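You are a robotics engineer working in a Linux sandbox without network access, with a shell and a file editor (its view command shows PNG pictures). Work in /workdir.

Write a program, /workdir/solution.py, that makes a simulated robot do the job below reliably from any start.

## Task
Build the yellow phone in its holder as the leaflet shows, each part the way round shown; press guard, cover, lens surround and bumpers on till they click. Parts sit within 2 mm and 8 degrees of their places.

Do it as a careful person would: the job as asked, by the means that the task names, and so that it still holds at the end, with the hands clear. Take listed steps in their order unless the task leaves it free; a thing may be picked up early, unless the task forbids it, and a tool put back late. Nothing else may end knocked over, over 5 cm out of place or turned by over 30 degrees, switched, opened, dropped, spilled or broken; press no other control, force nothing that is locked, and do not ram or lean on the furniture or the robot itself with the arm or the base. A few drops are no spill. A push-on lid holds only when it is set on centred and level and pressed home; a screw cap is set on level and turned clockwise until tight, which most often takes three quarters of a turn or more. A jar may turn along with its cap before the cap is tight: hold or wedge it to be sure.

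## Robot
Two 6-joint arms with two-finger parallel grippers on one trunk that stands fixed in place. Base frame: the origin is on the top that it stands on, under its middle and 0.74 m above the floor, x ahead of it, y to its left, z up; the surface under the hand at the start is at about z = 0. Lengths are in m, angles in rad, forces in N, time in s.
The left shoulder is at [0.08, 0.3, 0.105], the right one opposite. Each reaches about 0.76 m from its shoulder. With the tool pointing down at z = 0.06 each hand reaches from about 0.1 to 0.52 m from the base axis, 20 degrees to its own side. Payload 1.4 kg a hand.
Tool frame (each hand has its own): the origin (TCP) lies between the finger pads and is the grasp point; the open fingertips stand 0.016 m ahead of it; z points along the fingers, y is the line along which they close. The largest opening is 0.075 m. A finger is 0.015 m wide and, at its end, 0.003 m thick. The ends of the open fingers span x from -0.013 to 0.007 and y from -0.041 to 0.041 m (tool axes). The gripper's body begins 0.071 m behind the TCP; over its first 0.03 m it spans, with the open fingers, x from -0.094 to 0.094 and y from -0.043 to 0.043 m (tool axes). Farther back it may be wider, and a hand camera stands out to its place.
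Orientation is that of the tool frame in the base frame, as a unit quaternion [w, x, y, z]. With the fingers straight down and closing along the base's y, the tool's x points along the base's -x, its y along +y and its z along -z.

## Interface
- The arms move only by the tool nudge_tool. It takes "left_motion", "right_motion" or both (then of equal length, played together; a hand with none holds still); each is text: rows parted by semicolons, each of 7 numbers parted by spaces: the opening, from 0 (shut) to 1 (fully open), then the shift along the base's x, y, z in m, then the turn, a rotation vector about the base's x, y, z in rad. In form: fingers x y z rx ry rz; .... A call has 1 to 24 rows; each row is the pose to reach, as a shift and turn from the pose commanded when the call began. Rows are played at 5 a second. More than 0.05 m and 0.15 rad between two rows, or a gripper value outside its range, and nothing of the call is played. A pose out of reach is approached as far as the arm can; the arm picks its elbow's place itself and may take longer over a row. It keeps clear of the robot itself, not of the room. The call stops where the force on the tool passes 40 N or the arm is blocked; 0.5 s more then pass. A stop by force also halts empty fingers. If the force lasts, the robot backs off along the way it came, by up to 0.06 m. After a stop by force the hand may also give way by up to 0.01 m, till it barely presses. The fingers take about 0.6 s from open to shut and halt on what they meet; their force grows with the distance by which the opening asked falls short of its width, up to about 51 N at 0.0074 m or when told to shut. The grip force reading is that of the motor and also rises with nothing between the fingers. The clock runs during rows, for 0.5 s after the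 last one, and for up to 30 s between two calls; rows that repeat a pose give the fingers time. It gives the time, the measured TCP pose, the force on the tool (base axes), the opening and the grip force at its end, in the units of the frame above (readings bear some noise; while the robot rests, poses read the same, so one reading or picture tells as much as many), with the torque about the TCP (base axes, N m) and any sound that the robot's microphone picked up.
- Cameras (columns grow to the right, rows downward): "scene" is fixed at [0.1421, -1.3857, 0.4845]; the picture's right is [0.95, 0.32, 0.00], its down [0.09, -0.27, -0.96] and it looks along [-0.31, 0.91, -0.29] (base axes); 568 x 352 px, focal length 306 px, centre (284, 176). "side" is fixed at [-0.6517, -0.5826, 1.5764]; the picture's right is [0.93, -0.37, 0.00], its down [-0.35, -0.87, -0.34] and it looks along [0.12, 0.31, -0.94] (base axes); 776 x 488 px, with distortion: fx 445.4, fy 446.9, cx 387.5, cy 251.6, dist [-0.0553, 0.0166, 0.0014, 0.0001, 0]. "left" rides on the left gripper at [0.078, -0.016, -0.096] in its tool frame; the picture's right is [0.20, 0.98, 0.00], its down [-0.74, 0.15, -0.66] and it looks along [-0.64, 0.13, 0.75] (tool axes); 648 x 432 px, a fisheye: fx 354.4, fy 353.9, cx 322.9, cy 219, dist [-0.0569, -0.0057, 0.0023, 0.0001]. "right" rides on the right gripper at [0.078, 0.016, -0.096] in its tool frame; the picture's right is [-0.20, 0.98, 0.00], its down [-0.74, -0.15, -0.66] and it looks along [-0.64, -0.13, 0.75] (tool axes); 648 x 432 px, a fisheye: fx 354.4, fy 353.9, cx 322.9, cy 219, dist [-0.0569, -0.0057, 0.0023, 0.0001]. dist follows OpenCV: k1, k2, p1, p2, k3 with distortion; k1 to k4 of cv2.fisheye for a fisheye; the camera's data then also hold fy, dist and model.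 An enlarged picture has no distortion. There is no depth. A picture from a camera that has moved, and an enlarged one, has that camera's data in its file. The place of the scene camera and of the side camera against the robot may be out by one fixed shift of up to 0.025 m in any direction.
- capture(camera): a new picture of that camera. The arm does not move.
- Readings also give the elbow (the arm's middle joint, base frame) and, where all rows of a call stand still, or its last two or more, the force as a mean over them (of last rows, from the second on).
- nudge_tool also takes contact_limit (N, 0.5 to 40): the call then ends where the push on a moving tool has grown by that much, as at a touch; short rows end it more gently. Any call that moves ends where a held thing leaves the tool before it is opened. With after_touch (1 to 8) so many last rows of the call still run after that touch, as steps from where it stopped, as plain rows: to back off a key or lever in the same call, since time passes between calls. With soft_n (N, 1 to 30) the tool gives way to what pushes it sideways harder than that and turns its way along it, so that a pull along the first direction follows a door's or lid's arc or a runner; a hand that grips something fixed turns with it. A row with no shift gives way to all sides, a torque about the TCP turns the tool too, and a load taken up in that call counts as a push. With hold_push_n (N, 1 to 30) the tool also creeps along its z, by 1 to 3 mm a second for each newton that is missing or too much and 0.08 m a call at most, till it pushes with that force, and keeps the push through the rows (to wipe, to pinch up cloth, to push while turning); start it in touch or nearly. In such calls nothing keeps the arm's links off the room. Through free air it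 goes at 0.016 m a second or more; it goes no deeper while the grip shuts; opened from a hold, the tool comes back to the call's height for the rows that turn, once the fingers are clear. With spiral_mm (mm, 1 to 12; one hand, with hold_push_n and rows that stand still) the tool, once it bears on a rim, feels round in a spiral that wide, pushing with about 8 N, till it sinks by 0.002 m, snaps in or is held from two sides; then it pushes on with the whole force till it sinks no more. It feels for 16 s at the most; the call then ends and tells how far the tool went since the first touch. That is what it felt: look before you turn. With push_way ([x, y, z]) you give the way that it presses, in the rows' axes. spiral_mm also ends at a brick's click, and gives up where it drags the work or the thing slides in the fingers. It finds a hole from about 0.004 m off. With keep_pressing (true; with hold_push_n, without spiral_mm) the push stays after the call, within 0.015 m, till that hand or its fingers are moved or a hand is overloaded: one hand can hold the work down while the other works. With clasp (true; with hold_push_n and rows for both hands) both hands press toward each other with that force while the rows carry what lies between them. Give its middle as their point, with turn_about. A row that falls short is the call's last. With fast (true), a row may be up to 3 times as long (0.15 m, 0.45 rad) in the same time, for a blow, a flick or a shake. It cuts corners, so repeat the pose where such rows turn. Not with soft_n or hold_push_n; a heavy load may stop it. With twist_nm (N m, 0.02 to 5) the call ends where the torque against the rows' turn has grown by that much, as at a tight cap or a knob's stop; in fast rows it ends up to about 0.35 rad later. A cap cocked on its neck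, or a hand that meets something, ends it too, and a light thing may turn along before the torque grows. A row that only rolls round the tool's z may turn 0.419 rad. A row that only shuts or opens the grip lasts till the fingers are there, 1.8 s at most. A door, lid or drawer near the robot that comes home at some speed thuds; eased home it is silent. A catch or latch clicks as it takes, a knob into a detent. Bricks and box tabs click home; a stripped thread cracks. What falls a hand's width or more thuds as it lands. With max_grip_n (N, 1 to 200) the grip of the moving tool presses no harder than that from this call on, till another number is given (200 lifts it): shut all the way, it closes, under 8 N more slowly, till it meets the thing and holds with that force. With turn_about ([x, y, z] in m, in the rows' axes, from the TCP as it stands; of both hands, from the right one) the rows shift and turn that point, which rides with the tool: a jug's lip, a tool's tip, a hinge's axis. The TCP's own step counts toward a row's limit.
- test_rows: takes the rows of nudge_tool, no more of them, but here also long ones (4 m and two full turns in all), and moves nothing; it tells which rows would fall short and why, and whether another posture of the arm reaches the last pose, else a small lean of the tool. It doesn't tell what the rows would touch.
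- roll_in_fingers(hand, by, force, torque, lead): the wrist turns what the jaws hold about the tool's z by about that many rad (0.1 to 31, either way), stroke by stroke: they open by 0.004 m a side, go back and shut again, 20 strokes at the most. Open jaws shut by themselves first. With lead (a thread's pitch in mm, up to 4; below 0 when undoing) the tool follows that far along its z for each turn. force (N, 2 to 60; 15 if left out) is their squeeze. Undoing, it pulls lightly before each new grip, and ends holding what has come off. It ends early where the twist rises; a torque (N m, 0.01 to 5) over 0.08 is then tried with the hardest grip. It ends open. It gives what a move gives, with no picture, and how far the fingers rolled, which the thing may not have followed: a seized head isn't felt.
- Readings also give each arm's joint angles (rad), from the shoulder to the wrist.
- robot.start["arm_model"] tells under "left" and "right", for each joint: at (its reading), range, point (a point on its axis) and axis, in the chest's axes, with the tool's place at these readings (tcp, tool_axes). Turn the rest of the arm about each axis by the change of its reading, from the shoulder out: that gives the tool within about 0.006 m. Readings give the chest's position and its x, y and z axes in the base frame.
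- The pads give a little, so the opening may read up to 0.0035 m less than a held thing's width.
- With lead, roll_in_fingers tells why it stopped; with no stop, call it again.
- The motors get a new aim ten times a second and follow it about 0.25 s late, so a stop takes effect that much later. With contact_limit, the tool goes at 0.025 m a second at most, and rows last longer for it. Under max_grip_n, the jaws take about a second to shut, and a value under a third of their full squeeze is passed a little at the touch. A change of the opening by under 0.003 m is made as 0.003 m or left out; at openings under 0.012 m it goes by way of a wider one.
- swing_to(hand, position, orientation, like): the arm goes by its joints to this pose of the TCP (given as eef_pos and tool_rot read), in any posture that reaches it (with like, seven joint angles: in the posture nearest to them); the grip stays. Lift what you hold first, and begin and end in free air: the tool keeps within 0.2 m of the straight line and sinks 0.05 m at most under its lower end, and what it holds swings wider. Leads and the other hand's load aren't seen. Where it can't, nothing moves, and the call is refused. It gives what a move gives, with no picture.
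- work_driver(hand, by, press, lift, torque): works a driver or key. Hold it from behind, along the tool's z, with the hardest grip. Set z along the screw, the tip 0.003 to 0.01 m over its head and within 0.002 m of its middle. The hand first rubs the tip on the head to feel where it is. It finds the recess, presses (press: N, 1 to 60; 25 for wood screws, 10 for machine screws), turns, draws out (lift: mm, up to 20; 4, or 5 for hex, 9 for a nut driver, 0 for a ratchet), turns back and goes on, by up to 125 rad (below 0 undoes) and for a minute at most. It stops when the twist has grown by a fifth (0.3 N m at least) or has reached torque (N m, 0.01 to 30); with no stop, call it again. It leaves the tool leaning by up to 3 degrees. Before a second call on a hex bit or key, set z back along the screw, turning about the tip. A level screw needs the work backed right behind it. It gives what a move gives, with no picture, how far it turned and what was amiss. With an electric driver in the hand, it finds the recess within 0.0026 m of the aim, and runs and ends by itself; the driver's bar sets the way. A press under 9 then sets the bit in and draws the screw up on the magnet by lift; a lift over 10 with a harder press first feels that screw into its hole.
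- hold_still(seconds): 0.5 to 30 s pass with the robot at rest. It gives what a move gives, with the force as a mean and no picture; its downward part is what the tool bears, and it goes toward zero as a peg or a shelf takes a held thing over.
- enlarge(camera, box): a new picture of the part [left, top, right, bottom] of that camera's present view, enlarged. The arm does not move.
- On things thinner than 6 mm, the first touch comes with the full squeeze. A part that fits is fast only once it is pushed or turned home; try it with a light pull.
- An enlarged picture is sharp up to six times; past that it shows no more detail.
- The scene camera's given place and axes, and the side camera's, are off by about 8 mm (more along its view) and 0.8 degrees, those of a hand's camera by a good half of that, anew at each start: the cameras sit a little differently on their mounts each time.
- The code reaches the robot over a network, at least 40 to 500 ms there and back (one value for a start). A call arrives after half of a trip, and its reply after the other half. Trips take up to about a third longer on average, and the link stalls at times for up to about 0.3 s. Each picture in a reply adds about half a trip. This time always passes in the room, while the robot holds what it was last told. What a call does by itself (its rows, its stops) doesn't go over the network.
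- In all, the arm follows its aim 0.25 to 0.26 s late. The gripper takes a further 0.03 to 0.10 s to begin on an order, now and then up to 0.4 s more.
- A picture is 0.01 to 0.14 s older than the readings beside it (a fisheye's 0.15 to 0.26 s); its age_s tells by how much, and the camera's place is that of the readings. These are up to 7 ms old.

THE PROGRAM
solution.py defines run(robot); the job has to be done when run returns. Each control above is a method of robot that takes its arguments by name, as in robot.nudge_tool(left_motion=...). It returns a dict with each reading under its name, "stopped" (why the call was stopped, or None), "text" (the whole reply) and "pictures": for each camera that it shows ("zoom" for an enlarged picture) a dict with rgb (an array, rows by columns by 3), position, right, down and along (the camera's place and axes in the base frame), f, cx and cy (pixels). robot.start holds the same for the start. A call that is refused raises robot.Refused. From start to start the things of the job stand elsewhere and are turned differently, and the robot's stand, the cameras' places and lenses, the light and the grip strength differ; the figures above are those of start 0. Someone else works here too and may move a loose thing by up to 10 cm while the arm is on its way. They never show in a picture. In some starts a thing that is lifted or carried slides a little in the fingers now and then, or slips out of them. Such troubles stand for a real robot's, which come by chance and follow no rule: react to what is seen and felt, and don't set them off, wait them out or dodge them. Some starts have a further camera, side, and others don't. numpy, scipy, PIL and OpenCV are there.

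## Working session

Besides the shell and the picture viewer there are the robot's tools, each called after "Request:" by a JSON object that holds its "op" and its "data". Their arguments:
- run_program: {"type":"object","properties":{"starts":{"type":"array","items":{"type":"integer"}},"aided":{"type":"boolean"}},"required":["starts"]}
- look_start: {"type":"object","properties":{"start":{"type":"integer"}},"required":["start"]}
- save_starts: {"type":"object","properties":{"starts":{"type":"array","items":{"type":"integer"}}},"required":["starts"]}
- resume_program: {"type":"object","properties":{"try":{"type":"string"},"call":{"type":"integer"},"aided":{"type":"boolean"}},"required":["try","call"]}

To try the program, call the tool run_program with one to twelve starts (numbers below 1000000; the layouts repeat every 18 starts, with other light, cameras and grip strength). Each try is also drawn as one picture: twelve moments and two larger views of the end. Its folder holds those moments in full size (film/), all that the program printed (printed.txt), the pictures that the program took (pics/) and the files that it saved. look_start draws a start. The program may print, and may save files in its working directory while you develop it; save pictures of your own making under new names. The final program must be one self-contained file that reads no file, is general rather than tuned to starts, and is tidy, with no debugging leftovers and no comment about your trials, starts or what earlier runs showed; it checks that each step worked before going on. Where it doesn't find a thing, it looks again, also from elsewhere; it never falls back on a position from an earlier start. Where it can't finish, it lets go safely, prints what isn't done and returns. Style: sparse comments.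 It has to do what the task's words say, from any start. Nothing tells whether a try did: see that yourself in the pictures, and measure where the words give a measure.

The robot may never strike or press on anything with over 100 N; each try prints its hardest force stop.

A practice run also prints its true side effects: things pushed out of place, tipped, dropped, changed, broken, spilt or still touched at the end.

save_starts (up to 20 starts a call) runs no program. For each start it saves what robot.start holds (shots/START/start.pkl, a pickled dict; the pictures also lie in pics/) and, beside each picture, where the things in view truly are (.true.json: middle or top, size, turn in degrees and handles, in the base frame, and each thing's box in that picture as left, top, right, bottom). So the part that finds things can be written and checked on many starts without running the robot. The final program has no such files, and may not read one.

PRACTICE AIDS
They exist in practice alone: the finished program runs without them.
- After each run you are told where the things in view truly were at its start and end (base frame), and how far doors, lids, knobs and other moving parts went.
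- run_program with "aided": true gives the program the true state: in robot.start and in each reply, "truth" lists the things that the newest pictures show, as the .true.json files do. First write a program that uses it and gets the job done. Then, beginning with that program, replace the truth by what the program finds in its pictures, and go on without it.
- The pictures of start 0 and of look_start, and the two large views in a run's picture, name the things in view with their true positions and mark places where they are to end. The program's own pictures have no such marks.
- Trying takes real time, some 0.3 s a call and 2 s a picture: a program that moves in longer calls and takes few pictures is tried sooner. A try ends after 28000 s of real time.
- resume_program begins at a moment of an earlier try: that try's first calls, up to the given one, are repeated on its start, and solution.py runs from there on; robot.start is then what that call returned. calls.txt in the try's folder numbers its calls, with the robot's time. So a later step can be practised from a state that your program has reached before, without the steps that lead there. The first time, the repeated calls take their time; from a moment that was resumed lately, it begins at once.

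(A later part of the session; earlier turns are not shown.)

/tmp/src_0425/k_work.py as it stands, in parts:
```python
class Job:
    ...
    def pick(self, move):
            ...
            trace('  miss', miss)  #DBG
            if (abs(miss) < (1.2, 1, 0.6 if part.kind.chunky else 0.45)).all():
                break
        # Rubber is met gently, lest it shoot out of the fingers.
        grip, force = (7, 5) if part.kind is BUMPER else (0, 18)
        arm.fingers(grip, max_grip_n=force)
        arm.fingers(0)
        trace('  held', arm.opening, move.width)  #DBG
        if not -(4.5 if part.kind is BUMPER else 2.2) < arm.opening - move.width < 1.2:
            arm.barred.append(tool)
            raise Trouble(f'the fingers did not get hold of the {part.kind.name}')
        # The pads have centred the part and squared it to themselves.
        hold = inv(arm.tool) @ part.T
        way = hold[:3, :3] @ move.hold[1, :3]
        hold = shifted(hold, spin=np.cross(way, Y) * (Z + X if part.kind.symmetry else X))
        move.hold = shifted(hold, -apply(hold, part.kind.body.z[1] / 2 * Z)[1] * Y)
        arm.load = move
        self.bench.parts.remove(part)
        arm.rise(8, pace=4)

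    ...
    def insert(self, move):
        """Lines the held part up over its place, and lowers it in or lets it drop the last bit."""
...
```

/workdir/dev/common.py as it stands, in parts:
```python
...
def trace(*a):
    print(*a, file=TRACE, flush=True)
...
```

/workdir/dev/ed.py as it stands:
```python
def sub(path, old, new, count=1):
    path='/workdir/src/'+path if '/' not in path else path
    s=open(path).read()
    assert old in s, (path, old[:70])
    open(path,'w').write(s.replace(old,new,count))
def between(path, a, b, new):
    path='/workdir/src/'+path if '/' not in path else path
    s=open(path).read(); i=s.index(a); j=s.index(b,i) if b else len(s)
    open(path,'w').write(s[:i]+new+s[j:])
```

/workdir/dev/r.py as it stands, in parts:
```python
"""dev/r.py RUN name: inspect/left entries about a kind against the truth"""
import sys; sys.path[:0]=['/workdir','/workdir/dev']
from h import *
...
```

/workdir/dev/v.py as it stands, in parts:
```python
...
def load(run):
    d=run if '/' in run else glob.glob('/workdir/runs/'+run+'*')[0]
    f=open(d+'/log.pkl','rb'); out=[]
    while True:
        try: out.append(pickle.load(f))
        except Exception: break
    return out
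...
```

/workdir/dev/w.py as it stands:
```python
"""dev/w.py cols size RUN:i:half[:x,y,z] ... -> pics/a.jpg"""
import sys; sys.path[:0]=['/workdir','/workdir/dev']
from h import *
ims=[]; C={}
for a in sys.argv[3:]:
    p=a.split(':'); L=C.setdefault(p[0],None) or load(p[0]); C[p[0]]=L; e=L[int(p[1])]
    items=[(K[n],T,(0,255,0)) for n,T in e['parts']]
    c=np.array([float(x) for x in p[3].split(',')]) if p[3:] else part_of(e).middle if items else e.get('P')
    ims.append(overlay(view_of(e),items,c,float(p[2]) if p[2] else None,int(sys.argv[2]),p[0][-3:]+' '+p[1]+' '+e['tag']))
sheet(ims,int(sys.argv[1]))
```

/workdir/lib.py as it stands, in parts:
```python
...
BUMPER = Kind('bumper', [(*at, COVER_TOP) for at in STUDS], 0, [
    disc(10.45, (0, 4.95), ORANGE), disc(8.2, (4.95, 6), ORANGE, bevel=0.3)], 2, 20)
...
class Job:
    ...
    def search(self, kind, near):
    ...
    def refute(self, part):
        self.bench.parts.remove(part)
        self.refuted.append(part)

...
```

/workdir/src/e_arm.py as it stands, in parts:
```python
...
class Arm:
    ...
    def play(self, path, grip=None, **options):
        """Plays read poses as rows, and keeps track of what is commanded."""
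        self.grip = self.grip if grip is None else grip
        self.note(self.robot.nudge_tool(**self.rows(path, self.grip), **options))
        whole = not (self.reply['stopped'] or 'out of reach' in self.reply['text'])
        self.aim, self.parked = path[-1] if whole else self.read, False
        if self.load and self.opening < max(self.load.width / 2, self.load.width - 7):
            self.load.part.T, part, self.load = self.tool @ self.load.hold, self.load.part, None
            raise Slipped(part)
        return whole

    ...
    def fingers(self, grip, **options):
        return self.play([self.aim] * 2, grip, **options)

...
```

```bash
cd /workdir; sed -i -E "s/\(125, 270, 1.5\), .*, \(150, 60, 0\)/(125, 270, 1.5), (130, 175, 1.5), (150, 60, 0)/" src/f_locate.py; python3 - <<'E'
import sys; sys.path.insert(0,'/workdir/dev')
from ed import *
sub('e_arm.py','max(self.load.width / 2, self.load.width - 7)','max(self.load.width / 3, self.load.width - 7)')
sub('k_work.py','''        if not -(4.5 if part.kind is BUMPER else 2.2) < arm.opening - move.width < 1.2:
            arm.barred.append(tool)
            if arm.opening < 1 and part.share < 0:
                self.refute(part)
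''','''        if not -(6.5 if part.kind is BUMPER else 2.2) < arm.opening - move.width < 1.2:
            arm.barred.append(tool)
            if arm.opening < 1 and part.share < 0:
                self.refute(part)
            elif arm.opening > 1:
                arm.fingers(move.opening, max_grip_n=200)
''')
E
./build.sh; f=runs/039_start204/trace.txt; n=$(grep -n "slipped" $f | head -1 | cut -d: -f1); tail -n +$((n-3)) $f | grep -E "inspect|=====|track|held|!!!|slipped|left the" | grep -v "\[pic.*track" | cut -c1-200 | head -70
```

```text
2321 solution.py
.1257 r 16  [ -0.3 -54.7  22.3] off [0.3 1.  0.6] [ 0.2  0.1 -0.1] F [-0.6  0.3 -0.1] op 0.0 BROKEN ['stopped in row 12 (right hand): the held thing left the tool; the commanded pose is now the measur
!!! slipped
  inspect port board [ -2.7 -54.1  19.1] t175 y179 w453 sh0.77 su0.77
  [pic 117 inspect]
  inspect port board [ -1.6 -53.2  15.4] t180 y-4 w477 sh0.82 su0.81
  [pic 118 inspect]
===== shove right [-27.9  -49.77  18.88] [-39.88 -49.03  18.88] [ 0.03  0.41 -0.91] 75.0
  track port board [ -0.9 -52.   15.4] t180 y-2 w152 sh0.57 su0.44 [ 0.68  1.25 -0.  ] [ 0.   -0.    1.57]
  inspect port board [ -1.2 -53.8  15.3] t180 y-4 w508 sh0.78 su0.83
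  [pic 120 inspect]
===== shove right [-27.47 -50.01  18.88] [-39.44 -49.14  18.88] [ 0.03  0.41 -0.91] 75.0
  track port board [ -1.2 -54.   15.3] t180 y-5 w194 sh0.68 su0.45 [ 0.02 -0.19 -0.  ] [ 0.    0.01 -1.06]
  inspect port board [ -3.7 -54.3  19.3] t180 y-0 w400 sh0.70 su0.71
  [pic 122 inspect]
  inspect port board [ -2.4 -54.5  18.7] t179 y175 w395 sh0.81 su0.71
  [pic 123 inspect]
===== port board right relay cost 2.1 hold [-0.01 -0.   -2.22] tilts 0.8003080448988555 1.0033258782181065 16.0 26.0 [-88.   -50.    13.05]
  track port board [ -2.7 -55.   18.7] t179 y175 w320 sh0.80 su0.54 [-0.35 -0.48 -0.  ] [-0.   -0.   -0.11]
  track port board [ -2.7 -55.1  18.7] t179 y175 w306 sh0.79 su0.54 [-0.03 -0.11 -0.  ] [-0.   -0.    0.04]
  track port board [ -2.7 -54.6  18.7] t179 y175 w215 sh0.65 su0.46 [0.05 0.56 0.  ] [ 0.   -0.   -0.21]
  held 0.0 16.0
!!! the fingers did not get hold of the port board
  inspect port board [ -1.5 -54.1  19.2] t180 y0 w500 sh0.79 su0.83
  [pic 127 inspect]
===== port board left relay cost 4.0 hold [ 2.59 -0.   -2.26] tilts 16.000000000199464 15.999999999945032 16.0 26.0 [-108.     -2.     13.05]
  track port board [ -0.5 -50.3  19.2] t180 y1 w383 sh0.63 su0.76 [1.06 3.85 0.  ] [ 0.01 -0.    0.25]
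  track port board [ -0.5 -50.1  19.2] t180 y1 w275 sh0.40 su0.71 [-0.01  0.16 -0.  ] [0.01 0.   0.12]
  track port board [ -0.5 -49.9  19.2] t180 y1 w115 sh-0.03 su0.66 [-0.06  0.2  -0.  ] [ 0.01 -0.   -0.19]
  held 0.0 16.0
!!! the fingers did not get hold of the port board
  inspect port board [ -1.4 -54.1  19.3] t180 y-180 w484 sh0.80 su0.80
  [pic 131 inspect]
===== port board right relay cost 4.7 hold [-2.59  0.   -2.26] tilts 16.000000000179085 15.999999999924711 16.0 26.0 [-108.     -2.     13.05]
  track port board [ -0.1 -54.7  19.2] t180 y179 w-68 sh-0.21 su0.57 [ 1.23 -0.58 -0.  ] [ 0.    0.   -1.19]
  track port board [ -0.1 -54.8  19.2] t180 y178 w-234 sh-0.52 su0.45 [ 0.04 -0.08 -0.  ] [-0.   -0.   -0.69]
  track port board [ -0.  -54.8  19.2] t180 y178 w-318 sh-0.65 su0.49 [ 0.05 -0.02 -0.  ] [-0.   -0.   -0.08]
!!! the port board is not as it was
  inspect port board [ -1.2 -53.9  18.7] t172 y178 w559 sh0.78 su0.84
  [pic 135 inspect]
  inspect port board [ -0.4 -53.3  15.3] t180 y-0 w458 sh0.81 su0.79
  [pic 136 inspect]
===== shove right [-26.9  -51.35  18.88] [-38.9  -51.29  18.88] [ 0.    0.41 -0.91] 75.0
  track port board [ -0.1 -55.2  15.3] t180 y-1 w214 sh0.66 su0.63 [ 0.29 -1.89 -0.  ] [-0.    0.   -1.02]
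  inspect port board [ -1.4 -53.9  18.6] t174 y177 w505 sh0.77 su0.79
  [pic 138 inspect]
  inspect port board [ -0.1 -54.3  17.8] t175 y178 w470 sh0.80 su0.79
  [pic 139 inspect]
  inspect port board [ -0.2 -53.5  15.3] t180 y1 w444 sh0.80 su0.74
  [pic 140 inspect]
===== shove right [-26.7  -52.04  18.88] [-38.7  -52.2   18.88] [-0.01  0.41 -0.91] 75.0
  track port board [  0.2 -55.2  15.3] t180 y-1 w243 sh0.67 su0.73 [ 0.37 -1.68 -0.  ] [ 0.   -0.   -2.25]
  inspect port board [ -1.4 -53.9  18.6] t174 y177 w535 sh0.78 su0.82
  [pic 142 inspect]
  inspect port board [ -0.1 -54.3  17.8] t175 y178 w496 sh0.80 su0.81
  [pic 143 inspect]
  inspect port board [ -0.5 -53.2  17.2] t175 y179 w506 sh0.80 su0.81
  [pic 144 inspect]
===== port board right relay cost 9.4 hold [-4.04 -0.   -0.66] tilts 2.9341010859065477 4.015129882106436 16.0 26.0 [-108.     -2.     13.05]
  track port board [ -0.1 -54.2  17.3] t175 y178 w431 sh0.75 su0.94 [ 0.41 -1.06  0.15] [-0.68  0.49 -0.53]
  track port board [ -0.1 -54.4  17.5] t174 y178 w420 sh0.71 su0.96 [-0.03 -0.11  0.16] [-0.61  0.01 -0.25]
  track port board [ -0.2 -54.4  17.5] t174 y178 w350 sh0.57 su0.92 [-0.03 -0.03  0.02] [-0.4   0.32  0.24]
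  held 0.0 16.0
!!! the fingers did not get hold of the port board
  inspect port board [ -1.1 -54.   18.5] t174 y179 w514 sh0.79 su0.80
  [pic 148 inspect]
  inspect port board [  0.1 -54.5  18.2] t175 y179 w452 sh0.81 su0.74
  [pic 149 inspect]
  inspect port board [  0.4 -53.5  15.3] t180 y0 w481 sh0.82 su0.82
  [pic 150 inspect]
===== shove right [-26.13 -51.81  18.88] [-38.13 -51.86  18.88] [-0.    0.41 -0.91] 75.0
```

```bash
cd /workdir; python3 dev/w.py 4 400 039_start204:116:22:0,-54,17 039_start204:117:22 039_start204:118:22 039_start204:135:22 039_start204:136:22 039_start204:144:22 039_start204:146:22 039_start204:147:22; f=runs/039_start204/trace.txt; n=$(grep -n "slipped" $f | head -1 | cut -d: -f1); sed -n "$((n-22)),$((n))p" $f | cut -c1-220
```

```text
.1227 r 3  [  0.3 -51.9  29.4] off [-0.4 -1.6 -3.5] [-0.4 -0.  -0.2] F [ 0.5 -0.4  0.4] op 14.9  
  rig 0.99 92 [ 0.4  -1.8  -0.38] [-0.05  0.02 -0.16] sd [0.1  0.12 0.22]
  slide port board [  0.7 -53.4  32.3] t1 y0 w-18 sh-0.14 su0.45 [-0.02  0.32 -0.05] [-1.06 -0.03  0.27]
  in hand port board [  0.8 -53.6  32.4] t0 y0 w1 sh-0.09 su0.46 [-0.14 -0.   -0.03] [ 0.01  0.   -0.28]
  [pic 114 in hand]
  miss [-0.75  0.04 -3.15] [-0.34 -0.03 -0.29]
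.1231 r 16  [ -0.5 -52.6  22.5] off [ 0.5 -1.1  0.4] [-0.3 -0.1 -0.2] F [-0.6 -0.7 -0.4] op 14.9  
.1235 r 16  [  0.2 -53.7  23.1] off [-0.2  0.  -0.2] [-0.1  0.   0.2] F [1.1 0.  1.1] op 14.9  
  rig 0.98 86 [-0.16  1.05 -0.36] [-0.01 -0.01  0.03] sd [0.07 0.12 0.21]
  in hand port board [  0.1 -52.6  26.1] t0 y-0 w-4 sh-0.14 su0.48 [-0.06 -0.06 -0.02] [ 0.01 -0.02 -0.3 ]
  [pic 115 in hand]
  miss [-0.07 -0.95  0.14] [-0.1   0.05  0.12]
.1239 r 16  [  0.  -53.2  22. ] off [-0.1 -0.4  0.8] [-0.  -0.   0.1] F [0.  0.9 0.2] op 14.9  
.1243 r 16  [ -0.2 -53.   23.1] off [ 0.1 -0.6 -0.3] [-0.1  0.   0.1] F [-0.3  0.  -0.3] op 14.9  
.1247 r 16  [ -0.2 -53.4  23.4] off [ 0.1 -0.2 -0.6] [-0.1  0.   0.1] F [0.2 0.7 0.1] op 14.9  
.1250 r 16  [  0.1 -54.1  23. ] off [-0.2  0.5 -0.1] [-0.2  0.1 -0.2] F [-0.7 -0.8  0.3] op 14.9  
  rig 0.99 85 [ 0.55 -0.25  0.06] [-0.01  0.01 -0.04] sd [0.07 0.13 0.21]
  in hand port board [  0.7 -54.3  26.4] t0 y0 w-10 sh-0.16 su0.48 [-0.1  -0.01 -0.02] [ 0.01 -0.   -0.26]
  [pic 116 in hand]
  miss [-0.68  0.69 -0.14] [-0.12  0.08 -0.14]
.1255 r 16  [  0.2 -54.1  22.5] off [-0.2  0.5  0.4] [-0.1  0.  -0. ] F [-0.4 -0.7  0.2] op 14.9  
.1257 r 16  [ -0.3 -54.7  22.3] off [0.3 1.  0.6] [ 0.2  0.1 -0.1] F [-0.6  0.3 -0.1] op 0.0 BROKEN ['stopped in row 12 (right hand): the held thing left the tool; the commanded pose is now the measured one']
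!!! slipped
```

View /workdir/pics/a.jpg

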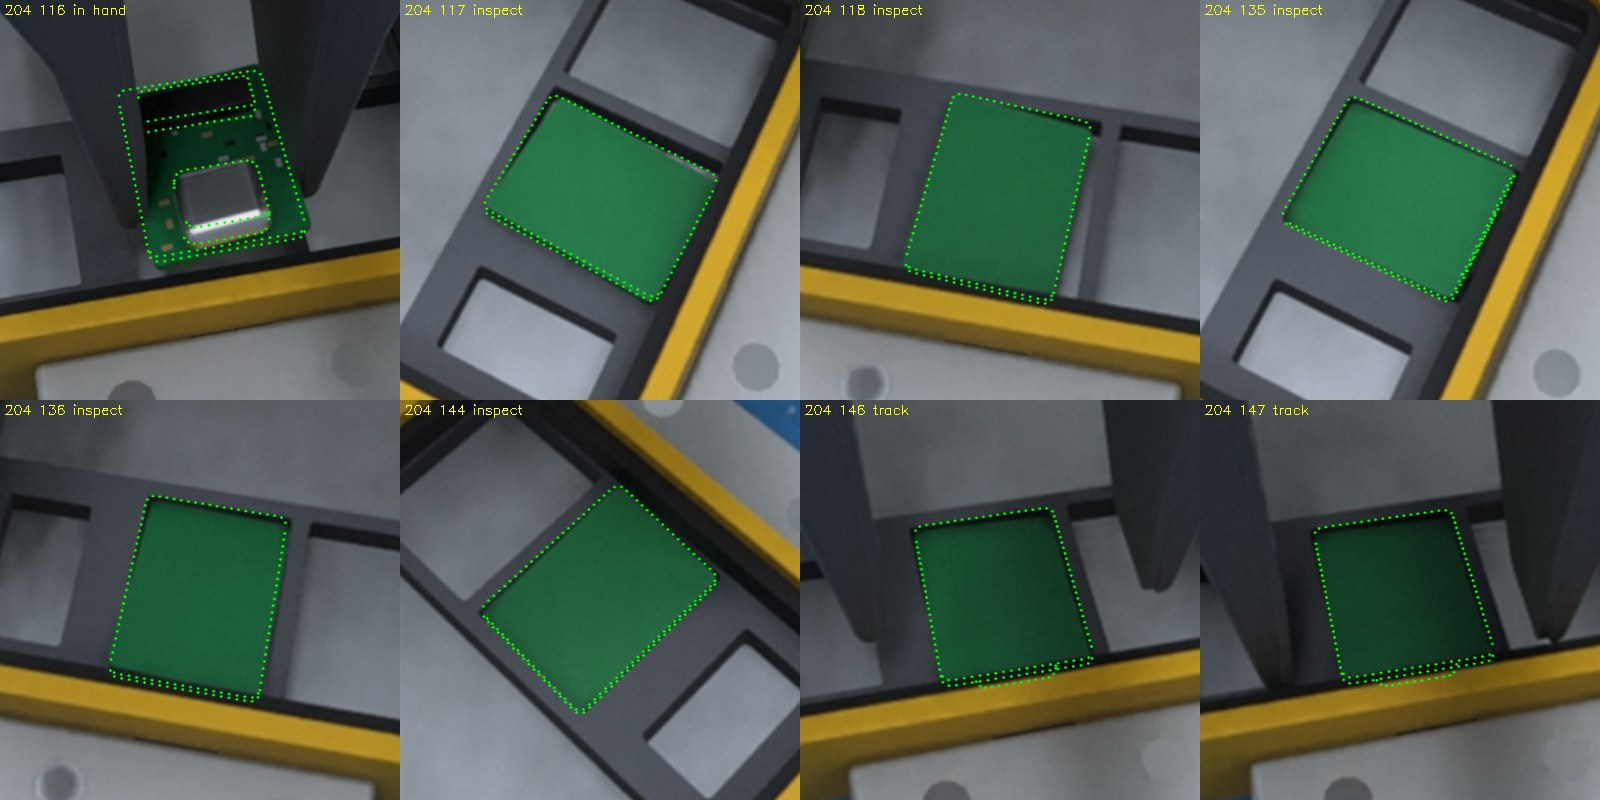

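```bash
cd /workdir; cat > /tmp/t52.py <<'E'
import glob,re
tot={}
for f in sorted(glob.glob('runs/0[23]*/trace.txt')):
    if int(f[5:8])<21: continue
    L=open(f).read().split('\n'); name=None; t0=None; clock=0
    for i,l in enumerate(L):
        if l.startswith('.'): clock=int(re.match(r'\.(\d+)',l)[1]); last=l
        if l.startswith('=====') and 'shove' not in l: name=' '.join(l.split()[1:3])
        if l.startswith('  held'): t0=clock; tot[name.split()[0]]=tot.get(name.split()[0],0)+1
        if l.startswith('!!! slipped') and not L[i-1].startswith('.') : continue
        if l.startswith('!!! slipped') and 'left the tool' in last or l.startswith('!!! slipped') and not any(x.startswith('DROP') for x in L[i-4:i]):
            ins=[x for x in L[i:i+60] if x.startswith('  inspect')]
            k=next((j for j,x in enumerate(L[i:i+80]) if x.startswith('=====') or x.startswith('  left')),80)
            ins=[x for x in L[i:i+k] if x.startswith('  inspect')]
            print(f[5:8],f[14:17].strip('/t'),name[:8],'+%ds'%(clock-t0),re.search(r'\[[^\]]*\]',last[last.index('}')+1 if '}' in last else 0:])[0],'->',re.sub(r'.*(\[.*\] t\d+).*(su.*)',r'\1 \2',ins[-1]) if ins else '')
print(tot)
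E
python3 /tmp/t52.py
```

```text
033 108 cover ri +6s [ 1.7 -1.3 40.8] -> [ 0.7  2.  30. ] t3 su0.20
033 112 battery  +61s [ -0.3 -10.2  30.9] -> [ 0.4 -9.6 17.1] t0 su0.67
033 116 selfie c +43s [19.1 57.2 21. ] -> [21.7 56.8 16.4] t0 su0.69
033 116 loudspea +2s [  -4.4 -116.    20.4] -> [  -5.4 -117.1   12.5] t0 su0.72
033 118 loudspea +38s [ 18.6 -53.   24.7] -> [ 19.  -53.5  16.7] t0 su0.63
033 125 selfie c +4s [ 86.2 119.5  40.2] -> [107.5 148.3  12. ] t0 su0.73
033 125 selfie c +3s [108.1 150.   40.9] -> [108.  148.2  11.5] t1 su0.79
033 135 battery  +3s [ 120.1 -141.7   23.8] -> [ 118.4 -141.2   12.7] t0 su0.95
037 144 battery  +3s [  62.6 -120.7   23.7] -> [  61.3 -120.    12.6] t0 su0.86
037 145 battery  +2s [ 135.2 -147.    22.6] -> [ 135.2 -147.8   12.7] t0 su0.93
037 145 battery  +1s [ 135.  -146.8   20.6] -> [ 136.1 -147.5   12.7] t0 su0.94
037 150 large ca +5s [ 77.6 109.7  38.8] -> [111.9 134.7  12.7] t0 su0.87
037 151 earpiece +3s [-141.4   82.7   40.9] -> [-140.3   81.4   11.6] t0 su0.99
037 160 large ca +7s [ 9.  57.7 34.6] -> [ 7.5 57.3 17. ] t0 su0.69
037 160 guard ri +7s [ 1.4 33.2 42.3] -> [-2.5 33.4 24. ] t177 su0.49
038 162 port boa +13s [-107.6   14.2   14.7] -> [-106.3   16.2   11. ] t180 su0.67
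038 162 lens sur +29s [-0.5 56.6 31.2] -> [ 2.5 56.8 26.9] t4 su0.98
038 164 battery  +5s [-17.5  -9.8  43.6] -> [-75.9 -16.3  13.9] t1 su0.45
038 165 battery  +3s [  93.4 -132.7   37.9] -> [  96.  -140.    12.6] t0 su0.95
038 167 guard le +2s [20.2 98.8 21. ] -> [20.6 98.6 14.1] t6 su0.91
038 167 guard le +11s [-1.2 35.5 23.4] -> [-0.4 31.8 19. ] t0 su0.83
038 167 guard ri +96s [-0.3 36.1 26.3] -> [-0.5 33.  18.8] t0 su0.88
038 167 battery  +39s [ 2.9 -9.2 35.7] -> [  0.2 -19.4  23.1] t1 su0.79
038 167 battery  +173s [-0.1 -9.5 33.2] -> [  0.5 -20.4  23.2] t0 su0.77
038 167 battery  +293s [-1.8 -9.9 31. ] -> [ -1.3 -12.7  24.8] t1 su0.68
038 167 battery  +136s [ 3.2 -9.1 34.5] -> [ -0.8 -22.   24. ] t5 su0.76
038 167 battery  +99s [ -2.8 -11.4  30.5] -> [ -0.8 -12.2  23.3] t3 su0.75
038 167 battery  +203s [ -2.  -10.1  29.2] -> [  0.6 -18.1  24.4] t3 su0.85
038 167 battery  +75s [-2.5 -9.7 30.4] -> [ -0.2 -11.4  23.8] t2 su0.79
038 167 cover le +3s [ -0.3 -17.3  34.3] -> [-1.  -0.3 27.4] t2 su0.83
038 167 lens sur +8s [-81.5  70.3  41.6] -> [-78.1  68.6  10.6] t0 su0.93
038 168 logic bo +1s [-32.9 141.9  18.7] -> [-32.2 143.7  10.4] t180 su0.89
038 168 logic bo +7s [-110.2   -8.5   41.5] -> [-116.5   -7.5   10.7] t180 su0.75
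038 168 logic bo +5s [-111.4  -72.    43.5] -> [-106.5  -61.3   10.5] t179 su0.81
038 168 logic bo +8s [-100.3  -12.3   20.3] -> [-98.  -11.   10.4] t180 su0.82
038 168 port boa +4s [-66.4 -72.1  42.5] -> [-60.1 -65.   10.8] t1 su0.77
038 168 battery  +4s [-83.  117.8  41.4] -> [-79.  107.7  12.9] t0 su0.92
038 169 battery  +5s [ -2.2 -86.4  42.8] -> [  41.4 -103.4   17.6] t10 su0.85
038 169 lens sur +4s [38.7 90.9 43.2] -> [48.3 88.7 10.6] t0 su0.86
038 169 lens sur +6s [-1.1 57.8 28.5] -> [ 0.2 56.9 26.4] t0 su0.93
039 200 battery  +15s [  1.9 -10.1  33. ] -> [  0.3 -10.9  17.1] t0 su0.94
039 201 loudspea +73s [ 17.7 -49.1  23.9] -> [ 19.1 -53.5  16.8] t0 su0.67
039 204 port boa +35s [ -0.3 -54.7  22.3] -> [ -1.6 -53.2  15.4] t180 su0.81
039 208 earpiece +2s [-71.3  62.7  18.7] -> [-69.4  61.9  11.7] t0 su0.95
039 208 bumper r +2s [-132.1  117.5   37.6] -> [-135.   118.9   11.9] t180 su0.96
{'logic': 113, 'blue': 70, 'large': 67, 'earpiece': 59, 'selfie': 88, 'port': 152, 'loudspeaker': 49, 'vibration': 61, 'guard': 105, 'battery': 100, 'cover': 98, 'lens': 131, 'bumper': 144, 'plan': 5}
```

```bash
cd /workdir; show(){ f=runs/039_start$1/trace.txt; n=$(grep -n "$2" $f | head -1 | cut -d: -f1); sed -n "$((n-$3)),$((n+$4))p" $f | grep -v "^  rig" | cut -c1-190; echo; }; show 203 "did not get hold of the loud" 44 12; show 205 "did not get hold of the selfie" 24 12
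```

```text
.1190 r 16  [ 158.9 -182.3   30.1] off [-2.5 -0.2 -4.2] [-0.   0.6  0.2] F [-1.9 -0.4  0.4] op 26.2  
  track loudspeaker [ 155.9 -183.    12.5] t0 y139 w439 sh0.74 su0.58 [-0.16 -0.12 -0.  ] [-0.01  0.    0.32]
  [pic 110 track]
.1192 r 5  [ 155.7 -183.6   12.3] off [0.6 1.  1.6] [ 0.1 -0.4  0.4] F [-3.  -1.6 -0.4] op 26.2  
.1196 r 16  [ 157.1 -182.7   14.4] off [-0.8  0.  -0.6] [ 0.1  0.1 -0. ] F [-1.6 -0.2 -0.4] op 26.2  
.1200 r 16  [ 157.6 -182.9   16.2] off [-1.4  0.3 -2.4] [-0.   0.4 -0. ] F [-1.7 -0.6 -0.8] op 26.2  
.1204 r 16  [ 154.9 -182.2   11.8] off [ 1.3 -0.5  2.1] [ 0.1 -0.2 -0. ] F [-2.6  0.  -1. ] op 26.2  
  track loudspeaker [ 155.7 -183.2   12.5] t0 y139 w397 sh0.73 su0.55 [-0.11 -0.12 -0.  ] [-0.01  0.   -0.41]
  [pic 111 track]
  miss [-1.11 -0.32 -2.36]
.1206 r 4  [ 157.  -182.3   28. ] off [-0.9 -0.5 -2. ] [-0.   0.2 -0.2] F [5.6 2.3 0.3] op 26.2  
.1209 r 16  [ 156.4 -182.9   26.2] off [-0.3  0.1 -0.2] [0.  0.  0.1] F [0.7 0.2 0.4] op 26.2  
  track loudspeaker [ 155.8 -183.1   12.5] t0 y139 w454 sh0.75 su0.62 [ 0.02  0.08 -0.  ] [-0.01  0.01  0.32]
  [pic 112 track]
.1211 r 5  [ 157.3 -182.8   15.6] off [-1.2  0.2 -1.7] [0.  0.1 0.3] F [1.1 1.2 0.6] op 26.2  
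.1215 r 16  [ 156.3 -182.9   13.1] off [-0.1  0.2  0.8] [ 0.1 -0.1  0.1] F [2.4 0.2 0.6] op 26.2  
.1219 r 16  [ 156.7 -182.8   16.3] off [-0.6  0.1 -2.4] [0.  0.1 0.1] F [-1.  -0.4 -1. ] op 26.2  
.1223 r 16  [ 157.3 -183.3   13. ] off [-1.1  0.6  0.9] [0.1 0.1 0.1] F [ 0.7 -0.6  0.4] op 26.2  
.1227 r 16  [ 156.6 -181.2   15.7] off [-0.4 -1.5 -1.8] [ 0.   0.2 -0.1] F [ 0.2 -0.3 -0.1] op 26.2  
  track loudspeaker [ 155.8 -183.1   12.5] t0 y138 w380 sh0.73 su0.51 [ 0.02 -0.02 -0.  ] [-0.01  0.01 -0.63]
  [pic 113 track]
  miss [ 1.15 -0.18  1.58]
.1228 r 4  [ 157.5 -183.1   28. ] off [-1.3  0.4 -2. ] [-0.1  0.3  0.1] F [0.4 0.5 0.7] op 26.2  
.1232 r 16  [ 156.3 -183.7   24.2] off [-0.1  1.   1.8] [-0.  -0.1  0.5] F [2.9 1.  0.1] op 26.2  
.1236 r 16  [ 156.5 -181.8   26.9] off [-0.3 -0.9 -0.9] [ 0.2  0.  -0.2] F [ 0.8 -0.4  0.4] op 26.2  
.1240 r 16  [ 157.2 -181.9   27.7] off [-1.  -0.8 -1.7] [ 0.2  0.2 -0.1] F [-2.3 -0.4 -1.1] op 26.2  
.1244 r 16  [ 155.8 -182.3   26.4] off [ 0.4 -0.4 -0.4] [ 0.2  0.2 -0.2] F [ 0.5 -0.5 -1.1] op 26.2  
  track loudspeaker [ 156.  -182.9   12.5] t0 y139 w395 sh0.73 su0.52 [0.17 0.17 0.  ] [0.   0.   0.56]
  [pic 114 track]
.1246 r 5  [ 155.4 -182.2   11.9] off [ 0.9 -0.3  1.9] [ 0.  -0.1 -0. ] F [2.2 0.8 0. ] op 26.2  
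.1250 r 16  [ 155.8 -183.    12.9] off [0.5 0.5 0.9] [ 0. -0. -0.] F [-1.4 -0.7 -1.5] op 26.2  
.1254 r 16  [ 156.7 -183.    14. ] off [-0.4  0.4 -0.2] [-0.   0.2 -0. ] F [ 0.3  0.2 -0.3] op 26.2  
  track loudspeaker [ 156.  -183.    12.5] t0 y139 w360 sh0.73 su0.47 [-0.   -0.04 -0.  ] [-0.    0.   -0.23]
  [pic 115 track]
  miss [-0.32  0.58  0.2 ]
.1256 r 2 {'max_grip_n': 18} [ 156.9 -182.9   16.2] off [-0.7  0.1 -2.4] [-0.2  0.2  0.2] F [0.8 1.3 1. ] op 0.0  
.1257 r 2  [ 156.9 -182.9   16.2] off [-0.7  0.1 -2.4] [-0.2  0.2  0.2] F [1.9 0.4 0. ] op 0.0  
  held 0.0 16.4
!!! the fingers did not get hold of the loudspeaker
.1258 r 2 {'max_grip_n': 200} [ 156.9 -182.9   16.2] off [-0.7  0.1 -2.4] [-0.2  0.2  0.2] F [2.3 0.  0.9] op 0.0  
.1260 r 5  [ 157.  -182.5   44.2] off [-0.2 -0.3 -2.2] [-0.   0.1 -0.1] F [-6.4 -1.4 -1.3] op 0.0  
.1262 r 6  [ 145.1 -183.6   65.8] off [ 0.3 -1.9  0.7] [-0.2 -0.3 -0.3] F [1.8 0.1 1.2] op 74.8  
.1263 r 2  [ 144.9 -183.5   65.5] off [ 0.4 -2.   0.9] [-0.1 -0.3 -0.4] F [2.5 0.5 0.5] op 74.8  
  inspect loudspeaker [ 156.5 -182.9   11.9] t1 y138 w653 sh0.68 su0.80
  [pic 116 inspect]
===== loudspeaker right final cost 6.0 hold [ 4.33 -0.    3.8 ] tilts 16.00000000017897 16.000000000179114 21.0 31.0 [ 18.88 -53.59  13.3 ]
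.1266 r 2  [ 144.2 -183.2   66.4] off [ 0.9 -1.6  0.7] [-0.  -0.  -0.2] F [1.1 0.  0.4] op 31.0  
.1268 r 9  [ 160.8 -186.1   45.2] off [-2.   1.2 -3.2] [-0.2  0.2 -0. ] F [-6.3 -2.  -0.5] op 31.0  
.1269 r 3  [ 159.4 -185.    32.5] off [-0.5  0.  -0.7] [-0.1 -0.1 -0. ] F [1.3 0.7 0.7] op 31.0  

===== selfie camera left final cost 4.8 hold [-2.    0.    3.25] tilts 8.103207011345148e-05 8.103207011345148e-05 10.0 16.0 [22.27 56.95 13.3 ]
.841 l 2  [54.2  5.  66.6] off [-0.5  0.8 -0.7] [0.2 0.3 0.1] F [0.4 0.4 0.5] op 16.0  
.845 l 17  [64.3 -1.4 43.4] off [-0.3  0.5 -1.4] [0.1 0.5 0.4] F [ 2.4 -1.2  0.2] op 16.0  
.846 l 3  [64.  -1.5 34. ] off [ 0.   0.6 -3.8] [0.  0.6 0.4] F [0.4 0.5 0.4] op 16.0  
  track selfie camera [64.1  0.5 12. ] t0 y-6 w227 sh0.69 su0.72 [-0.17 -0.53 -0.  ] [0. 0. 2.]
  [pic 83 track]
.848 l 2  [64.4 -2.2 24.4] off [-0.5  0.8 -1.1] [-0.3  0.2  0.1] F [ 0.   0.9 -0.1] op 16.0  
.852 l 16  [63.2 -1.3 22.8] off [ 0.7 -0.2  0.5] [-0.1  0.  -0.1] F [-0.6 -0.1 -1. ] op 16.0  
  track selfie camera [64.2  0.5 12. ] t0 y-6 w219 sh0.70 su0.70 [ 0.05 -0.01 -0.  ] [-0.    0.   -0.58]
  [pic 84 track]
.854 l 4  [65.3 -1.7 15.4] off [-1.4  0.3 -3.1] [-0.   0.4 -0.3] F [-0.3 -0.5  0.8] op 16.0  
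.858 l 16  [65.1 -1.6 12.6] off [-1.1  0.2 -0.3] [-0.1  0.1 -0.3] F [ 0.  -0.4  0.2] op 16.0  
.861 l 16  [63.  -1.3 11.5] off [ 1.  -0.2  0.8] [-0.2  0.   0.2] F [-1.   0.3 -0.2] op 16.0  
.865 l 16  [63.1 -1.2 10.6] off [ 0.9 -0.3  1.7] [-0.2 -0.1  0.1] F [-0.4 -0.1 -0.4] op 16.0  
.869 l 16  [64.4 -1.3 12.5] off [-0.5 -0.2 -0.2] [ 0.1 -0.1  0. ] F [ 0.1 -0.2  0. ] op 16.0  
  track selfie camera [64.2  0.5 12. ] t0 y-7 w202 sh0.66 su0.65 [ 0.03  0.01 -0.  ] [ 0.    0.01 -0.3 ]
  [pic 85 track]
  miss [0.79 0.64 0.22]
.871 l 2 {'max_grip_n': 18} [66.4 -1.7 14.3] off [-2.2  0.8 -2. ] [ 0.4  0.4 -0.1] F [ 0.3 -0.3  1.3] op 0.0  
.872 l 2  [66.4 -1.7 14.3] off [-2.2  0.8 -2. ] [ 0.4  0.4 -0.1] F [1.2 0.  0.6] op 0.0  
  held 0.0 10.0
!!! the fingers did not get hold of the selfie camera
.873 l 2 {'max_grip_n': 200} [66.4 -1.7 14.2] off [-2.2  0.8 -1.9] [ 0.4  0.4 -0.1] F [ 0.2 -0.5  0.5] op 0.0  
.875 l 5  [66.  -1.4 40.8] off [ 0.2 -0.3  1.2] [-0.1 -0.2 -0. ] F [ 4.4 -1.6  1.5] op 0.0  
.879 l 17  [54.7  7.2 67.6] off [-0.  -1.3 -1.6] [-0.2 -0.3 -0.7] F [-2.3  1.1 -1.6] op 75.0  
.880 l 2  [54.5  6.8 67.6] off [ 0.2 -0.9 -1.6] [-0.2 -0.3 -0.6] F [-0.8  1.2 -1.3] op 75.0  
  inspect selfie camera [66.2  0.7 12. ] t0 y83 w232 sh0.73 su0.70
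  [pic 86 inspect]
===== selfie camera left final cost 4.8 hold [-2.    0.    3.25] tilts 8.103207011345148e-05 8.105005926495323e-05 10.0 20.0 [22.27 56.95 13.3 ]
.884 l 2  [54.9  8.  68.5] off [-0.5 -1.1 -2.4] [-0.  -0.2 -0.3] F [ 1.6 -0.3 -0.8] op 19.8  
.886 l 4  [63.1  0.3 44.3] off [ 1.   0.7 -2.2] [ 0.1  0.2 -0. ] F [-6.1  1.7 -0.7] op 19.8  
.887 l 3  [63.8 -0.5 32.7] off [ 0.4  1.5 -2.4] [ 0.2  0.4 -0. ] F [ 0.  -0.2  0.3] op 19.8  
```

```bash
cd /workdir; show(){ f=runs/039_start$1/trace.txt; n=$(grep -n "$2" $f | head -1 | cut -d: -f1); sed -n "$((n-$3)),$((n+$4))p" $f | cut -c1-170; echo; }; show 209 "not where it seemed" 62 32
```

```text
  down 10.6/4.9/-0.3
.1043 l 16  [19.4 56.6 23.4] off [-0.8  0.2 -0.8] [-0.   0.2  0.1] F [-0.6  0.1  0.1] op 9.1  
.1047 l 16  [18.8 57.  21.9] off [-0.3 -0.2  0.7] [-0.  -0.   0.2] F [-0.6  0.3  0. ] op 9.1  
.1051 l 16  [18.4 57.1 22.3] off [ 0.1 -0.3  0.3] [-0.   0.   0.2] F [ 0.4 -0.5 -0.5] op 9.1  
.1055 l 16  [17.7 56.8 21.2] off [ 0.9 -0.1  1.4] [-0.1 -0.2  0.2] F [ 0.8 -0.7  0.2] op 9.1  
  rig 0.69 62 [-0.16 -0.1  -0.2 ] [0. 0. 0.] sd [0.23 0.15 0.37]
  slide selfie camera [21.5 56.9 19.5] t4 y180 w54 sh0.45 su0.79 [ 0.26  0.03 -0.19] [-0.22  3.48 -0.13]
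  in hand selfie camera [21.5 56.9 19.5] t4 y180 w54 sh0.45 su0.79 [0. 0. 0.] [0. 0. 0.]
  [pic 85 in hand]
  miss [0.96 0.01 1.84] [ 0.09 -3.5   0.35]
  down 10.6/5.0/-1.8
.1060 l 16  [18.3 56.8 22.8] off [-0.1 -0.  -0.1] [ 0.1  0.2 -0.2] F [-0.8  1.2 -1.3] op 9.1  
  rig 0.72 72 [-0.7  -0.12  0.08] [-0.01 -0.02  0.03] sd [0.19 0.15 0.33]
  in hand selfie camera [21.6 56.9 21.6] t0 y-180 w137 sh0.38 su0.82 [-0.01  0.01  0.01] [-0.    0.04  0.04]
  [pic 86 in hand]
  miss [ 0.63  0.05 -0.24] [ 0.1   0.13 -0.14]
  down 10.6/5.0/0.2
  drop 4.182784020593186 mouth 3.8999999999999986
.1062 l 2 {'max_grip_n': 200} [18.7 55.4 24.5] off [-1.1  1.2 -1.7] [ 0.3  0.3 -0.2] F [ 0.1  0.9 -0.2] op 12.2  
.1063 l 2  [18.7 55.4 24.5] off [-1.1  1.2 -1.7] [ 0.3  0.3 -0.2] F [-1.   1.1  0. ] op 12.2  
.1065 l 6  [18.6 54.9 37.5] off [0.  0.5 1. ] [-0. -0.  0.] F [-0.6  0.8  0.5] op 12.2  
  rig 0.79 89 [0.48 0.03 0.64] [-0.05 -0.01  0.09] sd [0.19 0.15 0.34]
  left selfie camera [22.2 57.2 16.3] t3 y179 w27 sh0.12 su0.65 [-0.23  0.28 -0.03] [ 0.04  3.28 -0.78]
  [pic 87 left]
.1068 l 1  [19.2 54.7 42.5] off [-0.1  0.2 -0.5] [-0. -0.  0.] F [-0.8 -0.4 -0.3] op 12.2  
.1069 l 2  [19.7 55.4 42.8] off [-0.6 -0.5 -0.8] [ 0.1 -0.1 -0. ] F [0.5 0.6 0.2] op 0.0  
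.1072 l 14  [22.6 55.8 40.3] off [-0.4 -1.4  1.7] [ 0.1  0.2 -0.5] F [-0.6  1.7 -0.5] op 0.0  
.1074 l 3  [23.6 55.6 32.6] off [-1.3 -1.1 -3.4] [ 0.2  0.3 -0.3] F [-0.5  0.2 -0.9] op 0.0  
  rig 1.00 49 [ 0.32  0.68 -0.22] [ 0.   -0.    0.01] sd [0.67 1.43 1.99]
.1078 l 16  [23.6 55.6 24.4] off [-1.4 -1.1 -1.2] [-0.1  0.4 -0.2] F [0.3 0.  0.8] op 0.0  
.1082 l 16  [23.4 55.3 23.6] off [-1.2 -0.9 -0.4] [0.2 0.2 0.1] F [ 0.9  0.2 -0.1] op 0.0  
.1086 l 16  [22.1 55.1 22.9] off [ 0.2 -0.6  0.3] [ 0.  -0.  -0.1] F [ 0.8  0.  -0.5] op 0.0  
.1090 l 16  [22.4 54.8 22.8] off [-0.1 -0.3  0.4] [ 0.  -0.1 -0.1] F [ 1.5 -0.2  0.7] op 0.0  
.1092 l 6  [25.5 52.9 19.5] off [-3.3  1.6 -4.2] [ 0.5  0.8 -0. ] F [ 1.8 -1.8  3.8] op 0.0  
  STRAY [ 3.29 -1.52]
.1094 l 3  [24.1 54.1 23.6] off [ 0.6 -1.2  2.8] [-0.3 -0.2 -0.2] F [0.2 0.2 0.4] op 0.0  
.1098 l 16  [20.1 55.2 23.4] off [-0.5  0.4 -0.2] [0.2 0.2 0.1] F [0.1 0.4 0.2] op 0.0  
.1100 l 6  [23.6 54.2 21. ] off [-4.   1.5 -5.8] [ 0.5  0.9 -0. ] F [-0.9  0.7  1.9] op 0.0  
  rig 0.98 50 [-0.06 -0.53  0.42] [ 0.01 -0.05 -0.07] sd [0.31 0.59 0.75]
  pressed 0 high 1.15 1.15 [ 1.33 -0.79]
.1102 l 5  [20.6 54.2 33.5] off [ 0.9 -0.6  3.8] [-0.4 -0.5 -0.1] F [ 0.9  0.  -1. ] op 0.0  
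.1104 l 2  [19.9 54.  34.7] off [ 1.7 -0.4  2.7] [-0.  -0.5 -0.1] F [ 0.7 -0.6 -1.2] op 74.9  
  rig 1.00 89 [-0.07  0.34 -0.28] [ 0.03  0.02 -0.06] sd [0.3  0.54 0.78]
  left selfie camera [20.9 55.8 16.5] t0 y-178 w-37 sh0.00 su0.32 [-1.33 -1.12  0.16] [-0.01  0.03  1.55]
  [pic 88 left]
.1106 l 2  [20.9 54.2 32.3] off [ 1.3  0.3 -3. ] [ 0.3  0.3 -0. ] F [-0.7  1.7  0.3] op 0.0  
  rig 1.00 57 [-0.24 -0.41  0.19] [ 0.02  0.02 -0.01] sd [0.69 1.33 1.89]
.1111 l 16  [20.6 53.4 24.3] off [ 0.3 -0.   0.9] [ 0.   0.  -0.1] F [-2.4  3.3 -0.4] op 0.0  
.1115 l 16  [21.1 53.6 25.7] off [-0.1 -0.2 -0.5] [ 0.1  0.2 -0.2] F [-0.2 -0.4  0.3] op 0.0  
.1117 l 7  [23.8 51.5 21.1] off [-2.8  1.8 -5.9] [ 0.6  0.8 -0.2] F [ 0.9 -1.   1.4] op 0.0  
  STRAY [ 2.83 -1.8 ]
.1119 l 4  [22.7 52.6 27.8] off [-0.  -1.1  2.3] [-0.3 -0.4 -0. ] F [-0.8  0.5 -0.5] op 0.0  
.1123 l 16  [18.8 55.1 25. ] off [-0.2 -0.3  0.1] [ 0.   0.1 -0.2] F [-2.7  2.9 -1.1] op 0.0  
.1125 l 7  [22.6 52.3 21.8] off [-4.   2.5 -6.5] [ 0.7  1.2 -0.1] F [ 0.4 -2.1  2.1] op 0.0  
.1130 l 22  [24.1 53.3 18.5] off [-1.8  1.1 -1.3] [ 0.3  0.6 -0.1] F [0.  0.4 0.4] op 0.0  
.1131 l 3  [23.  53.8 23.6] off [ 0.2 -0.4  2.8] [-0.1 -0.3  0. ] F [-1.9  0.8 -0.9] op 0.0  
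.1136 l 16  [22.5 54.7 23.5] off [-0.3 -0.3 -0.3] [-0.2 -0.  -0.1] F [ 0.8 -0.3  0.5] op 0.0  
.1138 l 6  [23.8 53.8 18.1] off [-1.6  0.7 -2.9] [ 0.2  0.4 -0.1] F [0.7 0.1 0.9] op 0.0  
  rig 1.00 47 [ 0.83  0.63 -0.16] [-0.01 -0.   -0.  ] sd [0.31 0.6  0.74]
  pressed 4 high -2.32 -2.32 [ 2.41 -0.07]
.1140 l 4  [22.5 55.7 30. ] off [ 0.2 -1.3  3.8] [-0.5 -0.6  0. ] F [-0.4  0.4 -0.4] op 0.0  
.1141 l 2  [22.  54.6 33. ] off [ 0.8 -0.3  0.9] [ 0.  -0.4 -0.1] F [-0.2 -0.9 -1. ] op 74.9  
!!! the selfie camera is not where it seemed to be
.1143 l 2 {'max_grip_n': 200} [22.  54.5 33. ] off [ 0.8 -0.2  0.9] [ 0.  -0.4 -0.1] F [-0.5 -0.2 -0.4] op 74.9  
.1144 l 2  [19.4 55.5 38.3] off [ 1.6 -1.   3.6] [-0.2 -0.6 -0. ] F [-0.1  0.4 -1.4] op 74.9  
.1145 l 1  [18.7 55.8 40.2] off [ 0.3 -0.3  1.8] [ 0.1 -0.2 -0.1] F [ 1.9 -2.3  0.1] op 74.9  
.1148 l 10  [ 14.1 175.6 153.2] off [0.3 1.9 2.8] [ 0.2 -0.1  0.3] F [ 2.4 -0.9  1.4] op 74.9  
.1149 l 2  [ 14.2 175.7 153.1] off [0.2 1.9 2.9] [ 0.1 -0.   0.4] F [1.5 0.  0.4] op 74.9  
  rig 0.80 653 [-0.4  -1.12  0.57] [-0.05  0.16 -0.1 ] sd [0.16 0.34 0.19]
  [pic 89 tile]
  leads ['selfie camera [21.4 57.5 18.3] t90 y94 w197 sh0.48 su0.84', 'selfie camera [19.5 60.1 22.2] t90 y94 w172 sh0.47 su0.77', 'selfie camera [16.9 63.9 28.2] t86 y93
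.1152 l 4  [ 5.7 70.1 84.5] off [ 2.4  0.3 -2.3] [ 0.5  0.3 -0.2] F [0.6 0.  0.4] op 74.9  
.1153 l 2  [ 5.7 70.1 84.5] off [ 2.4  0.3 -2.3] [ 0.5  0.3 -0.2] F [-0.1  0.   0. ] op 74.9  
  rig 1.00 187 [-0.17 -0.31 -0.07] [ 0.09  0.01 -0.18] sd [0.22 0.37 0.57]
  inspect selfie camera [21.7 57.3 18.3] t90 y92 w152 sh0.42 su0.69
  [pic 90 inspect]
.1159 l 11  [16.3 62.3 83.8] off [ 0.5  1.6 -0.6] [0.1 0.5 0.1] F [ 4.5 -2.8  1.3] op 74.9  
.1161 l 2  [16.3 62.6 83.4] off [ 0.5  1.3 -0.2] [0.1 0.5 0.1] F [-0.9  0.6  1.5] op 74.9  
  rig 0.83 189 [-0.28 -1.54 -0.37] [ 0.08 -0.02 -0.2 ] sd [0.36 0.49 0.33]
  inspect selfie camera [21.8 57.2 18.2] t90 y-89 w180 sh0.58 su0.73
  [pic 91 inspect]
===== selfie camera left relay cost 13.4 hold [0.82 0.   2.62] tilts 0.029353190641558058 0.15638848328069344 10.0 13.0 [-116.64    9.52   14.  ]
.1165 l 2  [15.8 61.  82.6] off [0.7 1.3 0.2] [-0.   0.5  0.1] F [0.3 0.4 0.5] op 13.5  
.1167 l 6  [20.  57.7 43.2] off [-0.4 -0.5 -1.1] [ 0.4  0.4 -0.5] F [-0.2  0.5 -0.2] op 13.5  
.1168 l 2  [19.4 57.3 39.8] off [ 0.2 -0.1 -0.9] [ 0.3  0.3 -0.5] F [-4.4  2.  -0.6] op 13.5  
  rig 0.97 171 [ 0.61  0.41 -0.23] [ 0.1   0.12 -0.02] sd [0.11 0.19 0.44]
  track selfie camera [21.7 57.1 18.2] t90 y-88 w122 sh0.54 su0.62 [-0.09 -0.14 -0.  ] [ 0.   -0.    0.35]
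  [pic 92 track]
.1170 l 2  [19.6 57.1 32.6] off [-0.1 -0.1 -0.6] [0.3 0.3 0.1] F [1.1 0.  0.9] op 13.5  
.1174 l 16  [18.3 56.6 30.2] off [1.2 0.4 1.8] [0.1 0.  0.1] F [0.6 0.2 0.7] op 13.5  
.1178 l 16  [19.  56.7 31.7] off [0.5 0.3 0.2] [ 0.1 -0.1 -0. ] F [-1.6  0.3  0.3] op 13.5  
  rig 0.84 138 [-0.59 -0.84 -0.01] [ 0.04 -0.01 -0.11] sd [0.1  0.11 0.24]
  track selfie camera [21.7 57.1 18.2] t90 y-88 w127 sh0.49 su0.65 [-0.02  0.02  0.  ] [-0.   -0.    0.26]
  [pic 93 track]
.1181 l 4  [19.4 55.6 23.7] off [ 0.1  1.5 -2.8] [0.2 0.2 0.2] F [ 0.5 -0.4  0.7] op 13.5  
```

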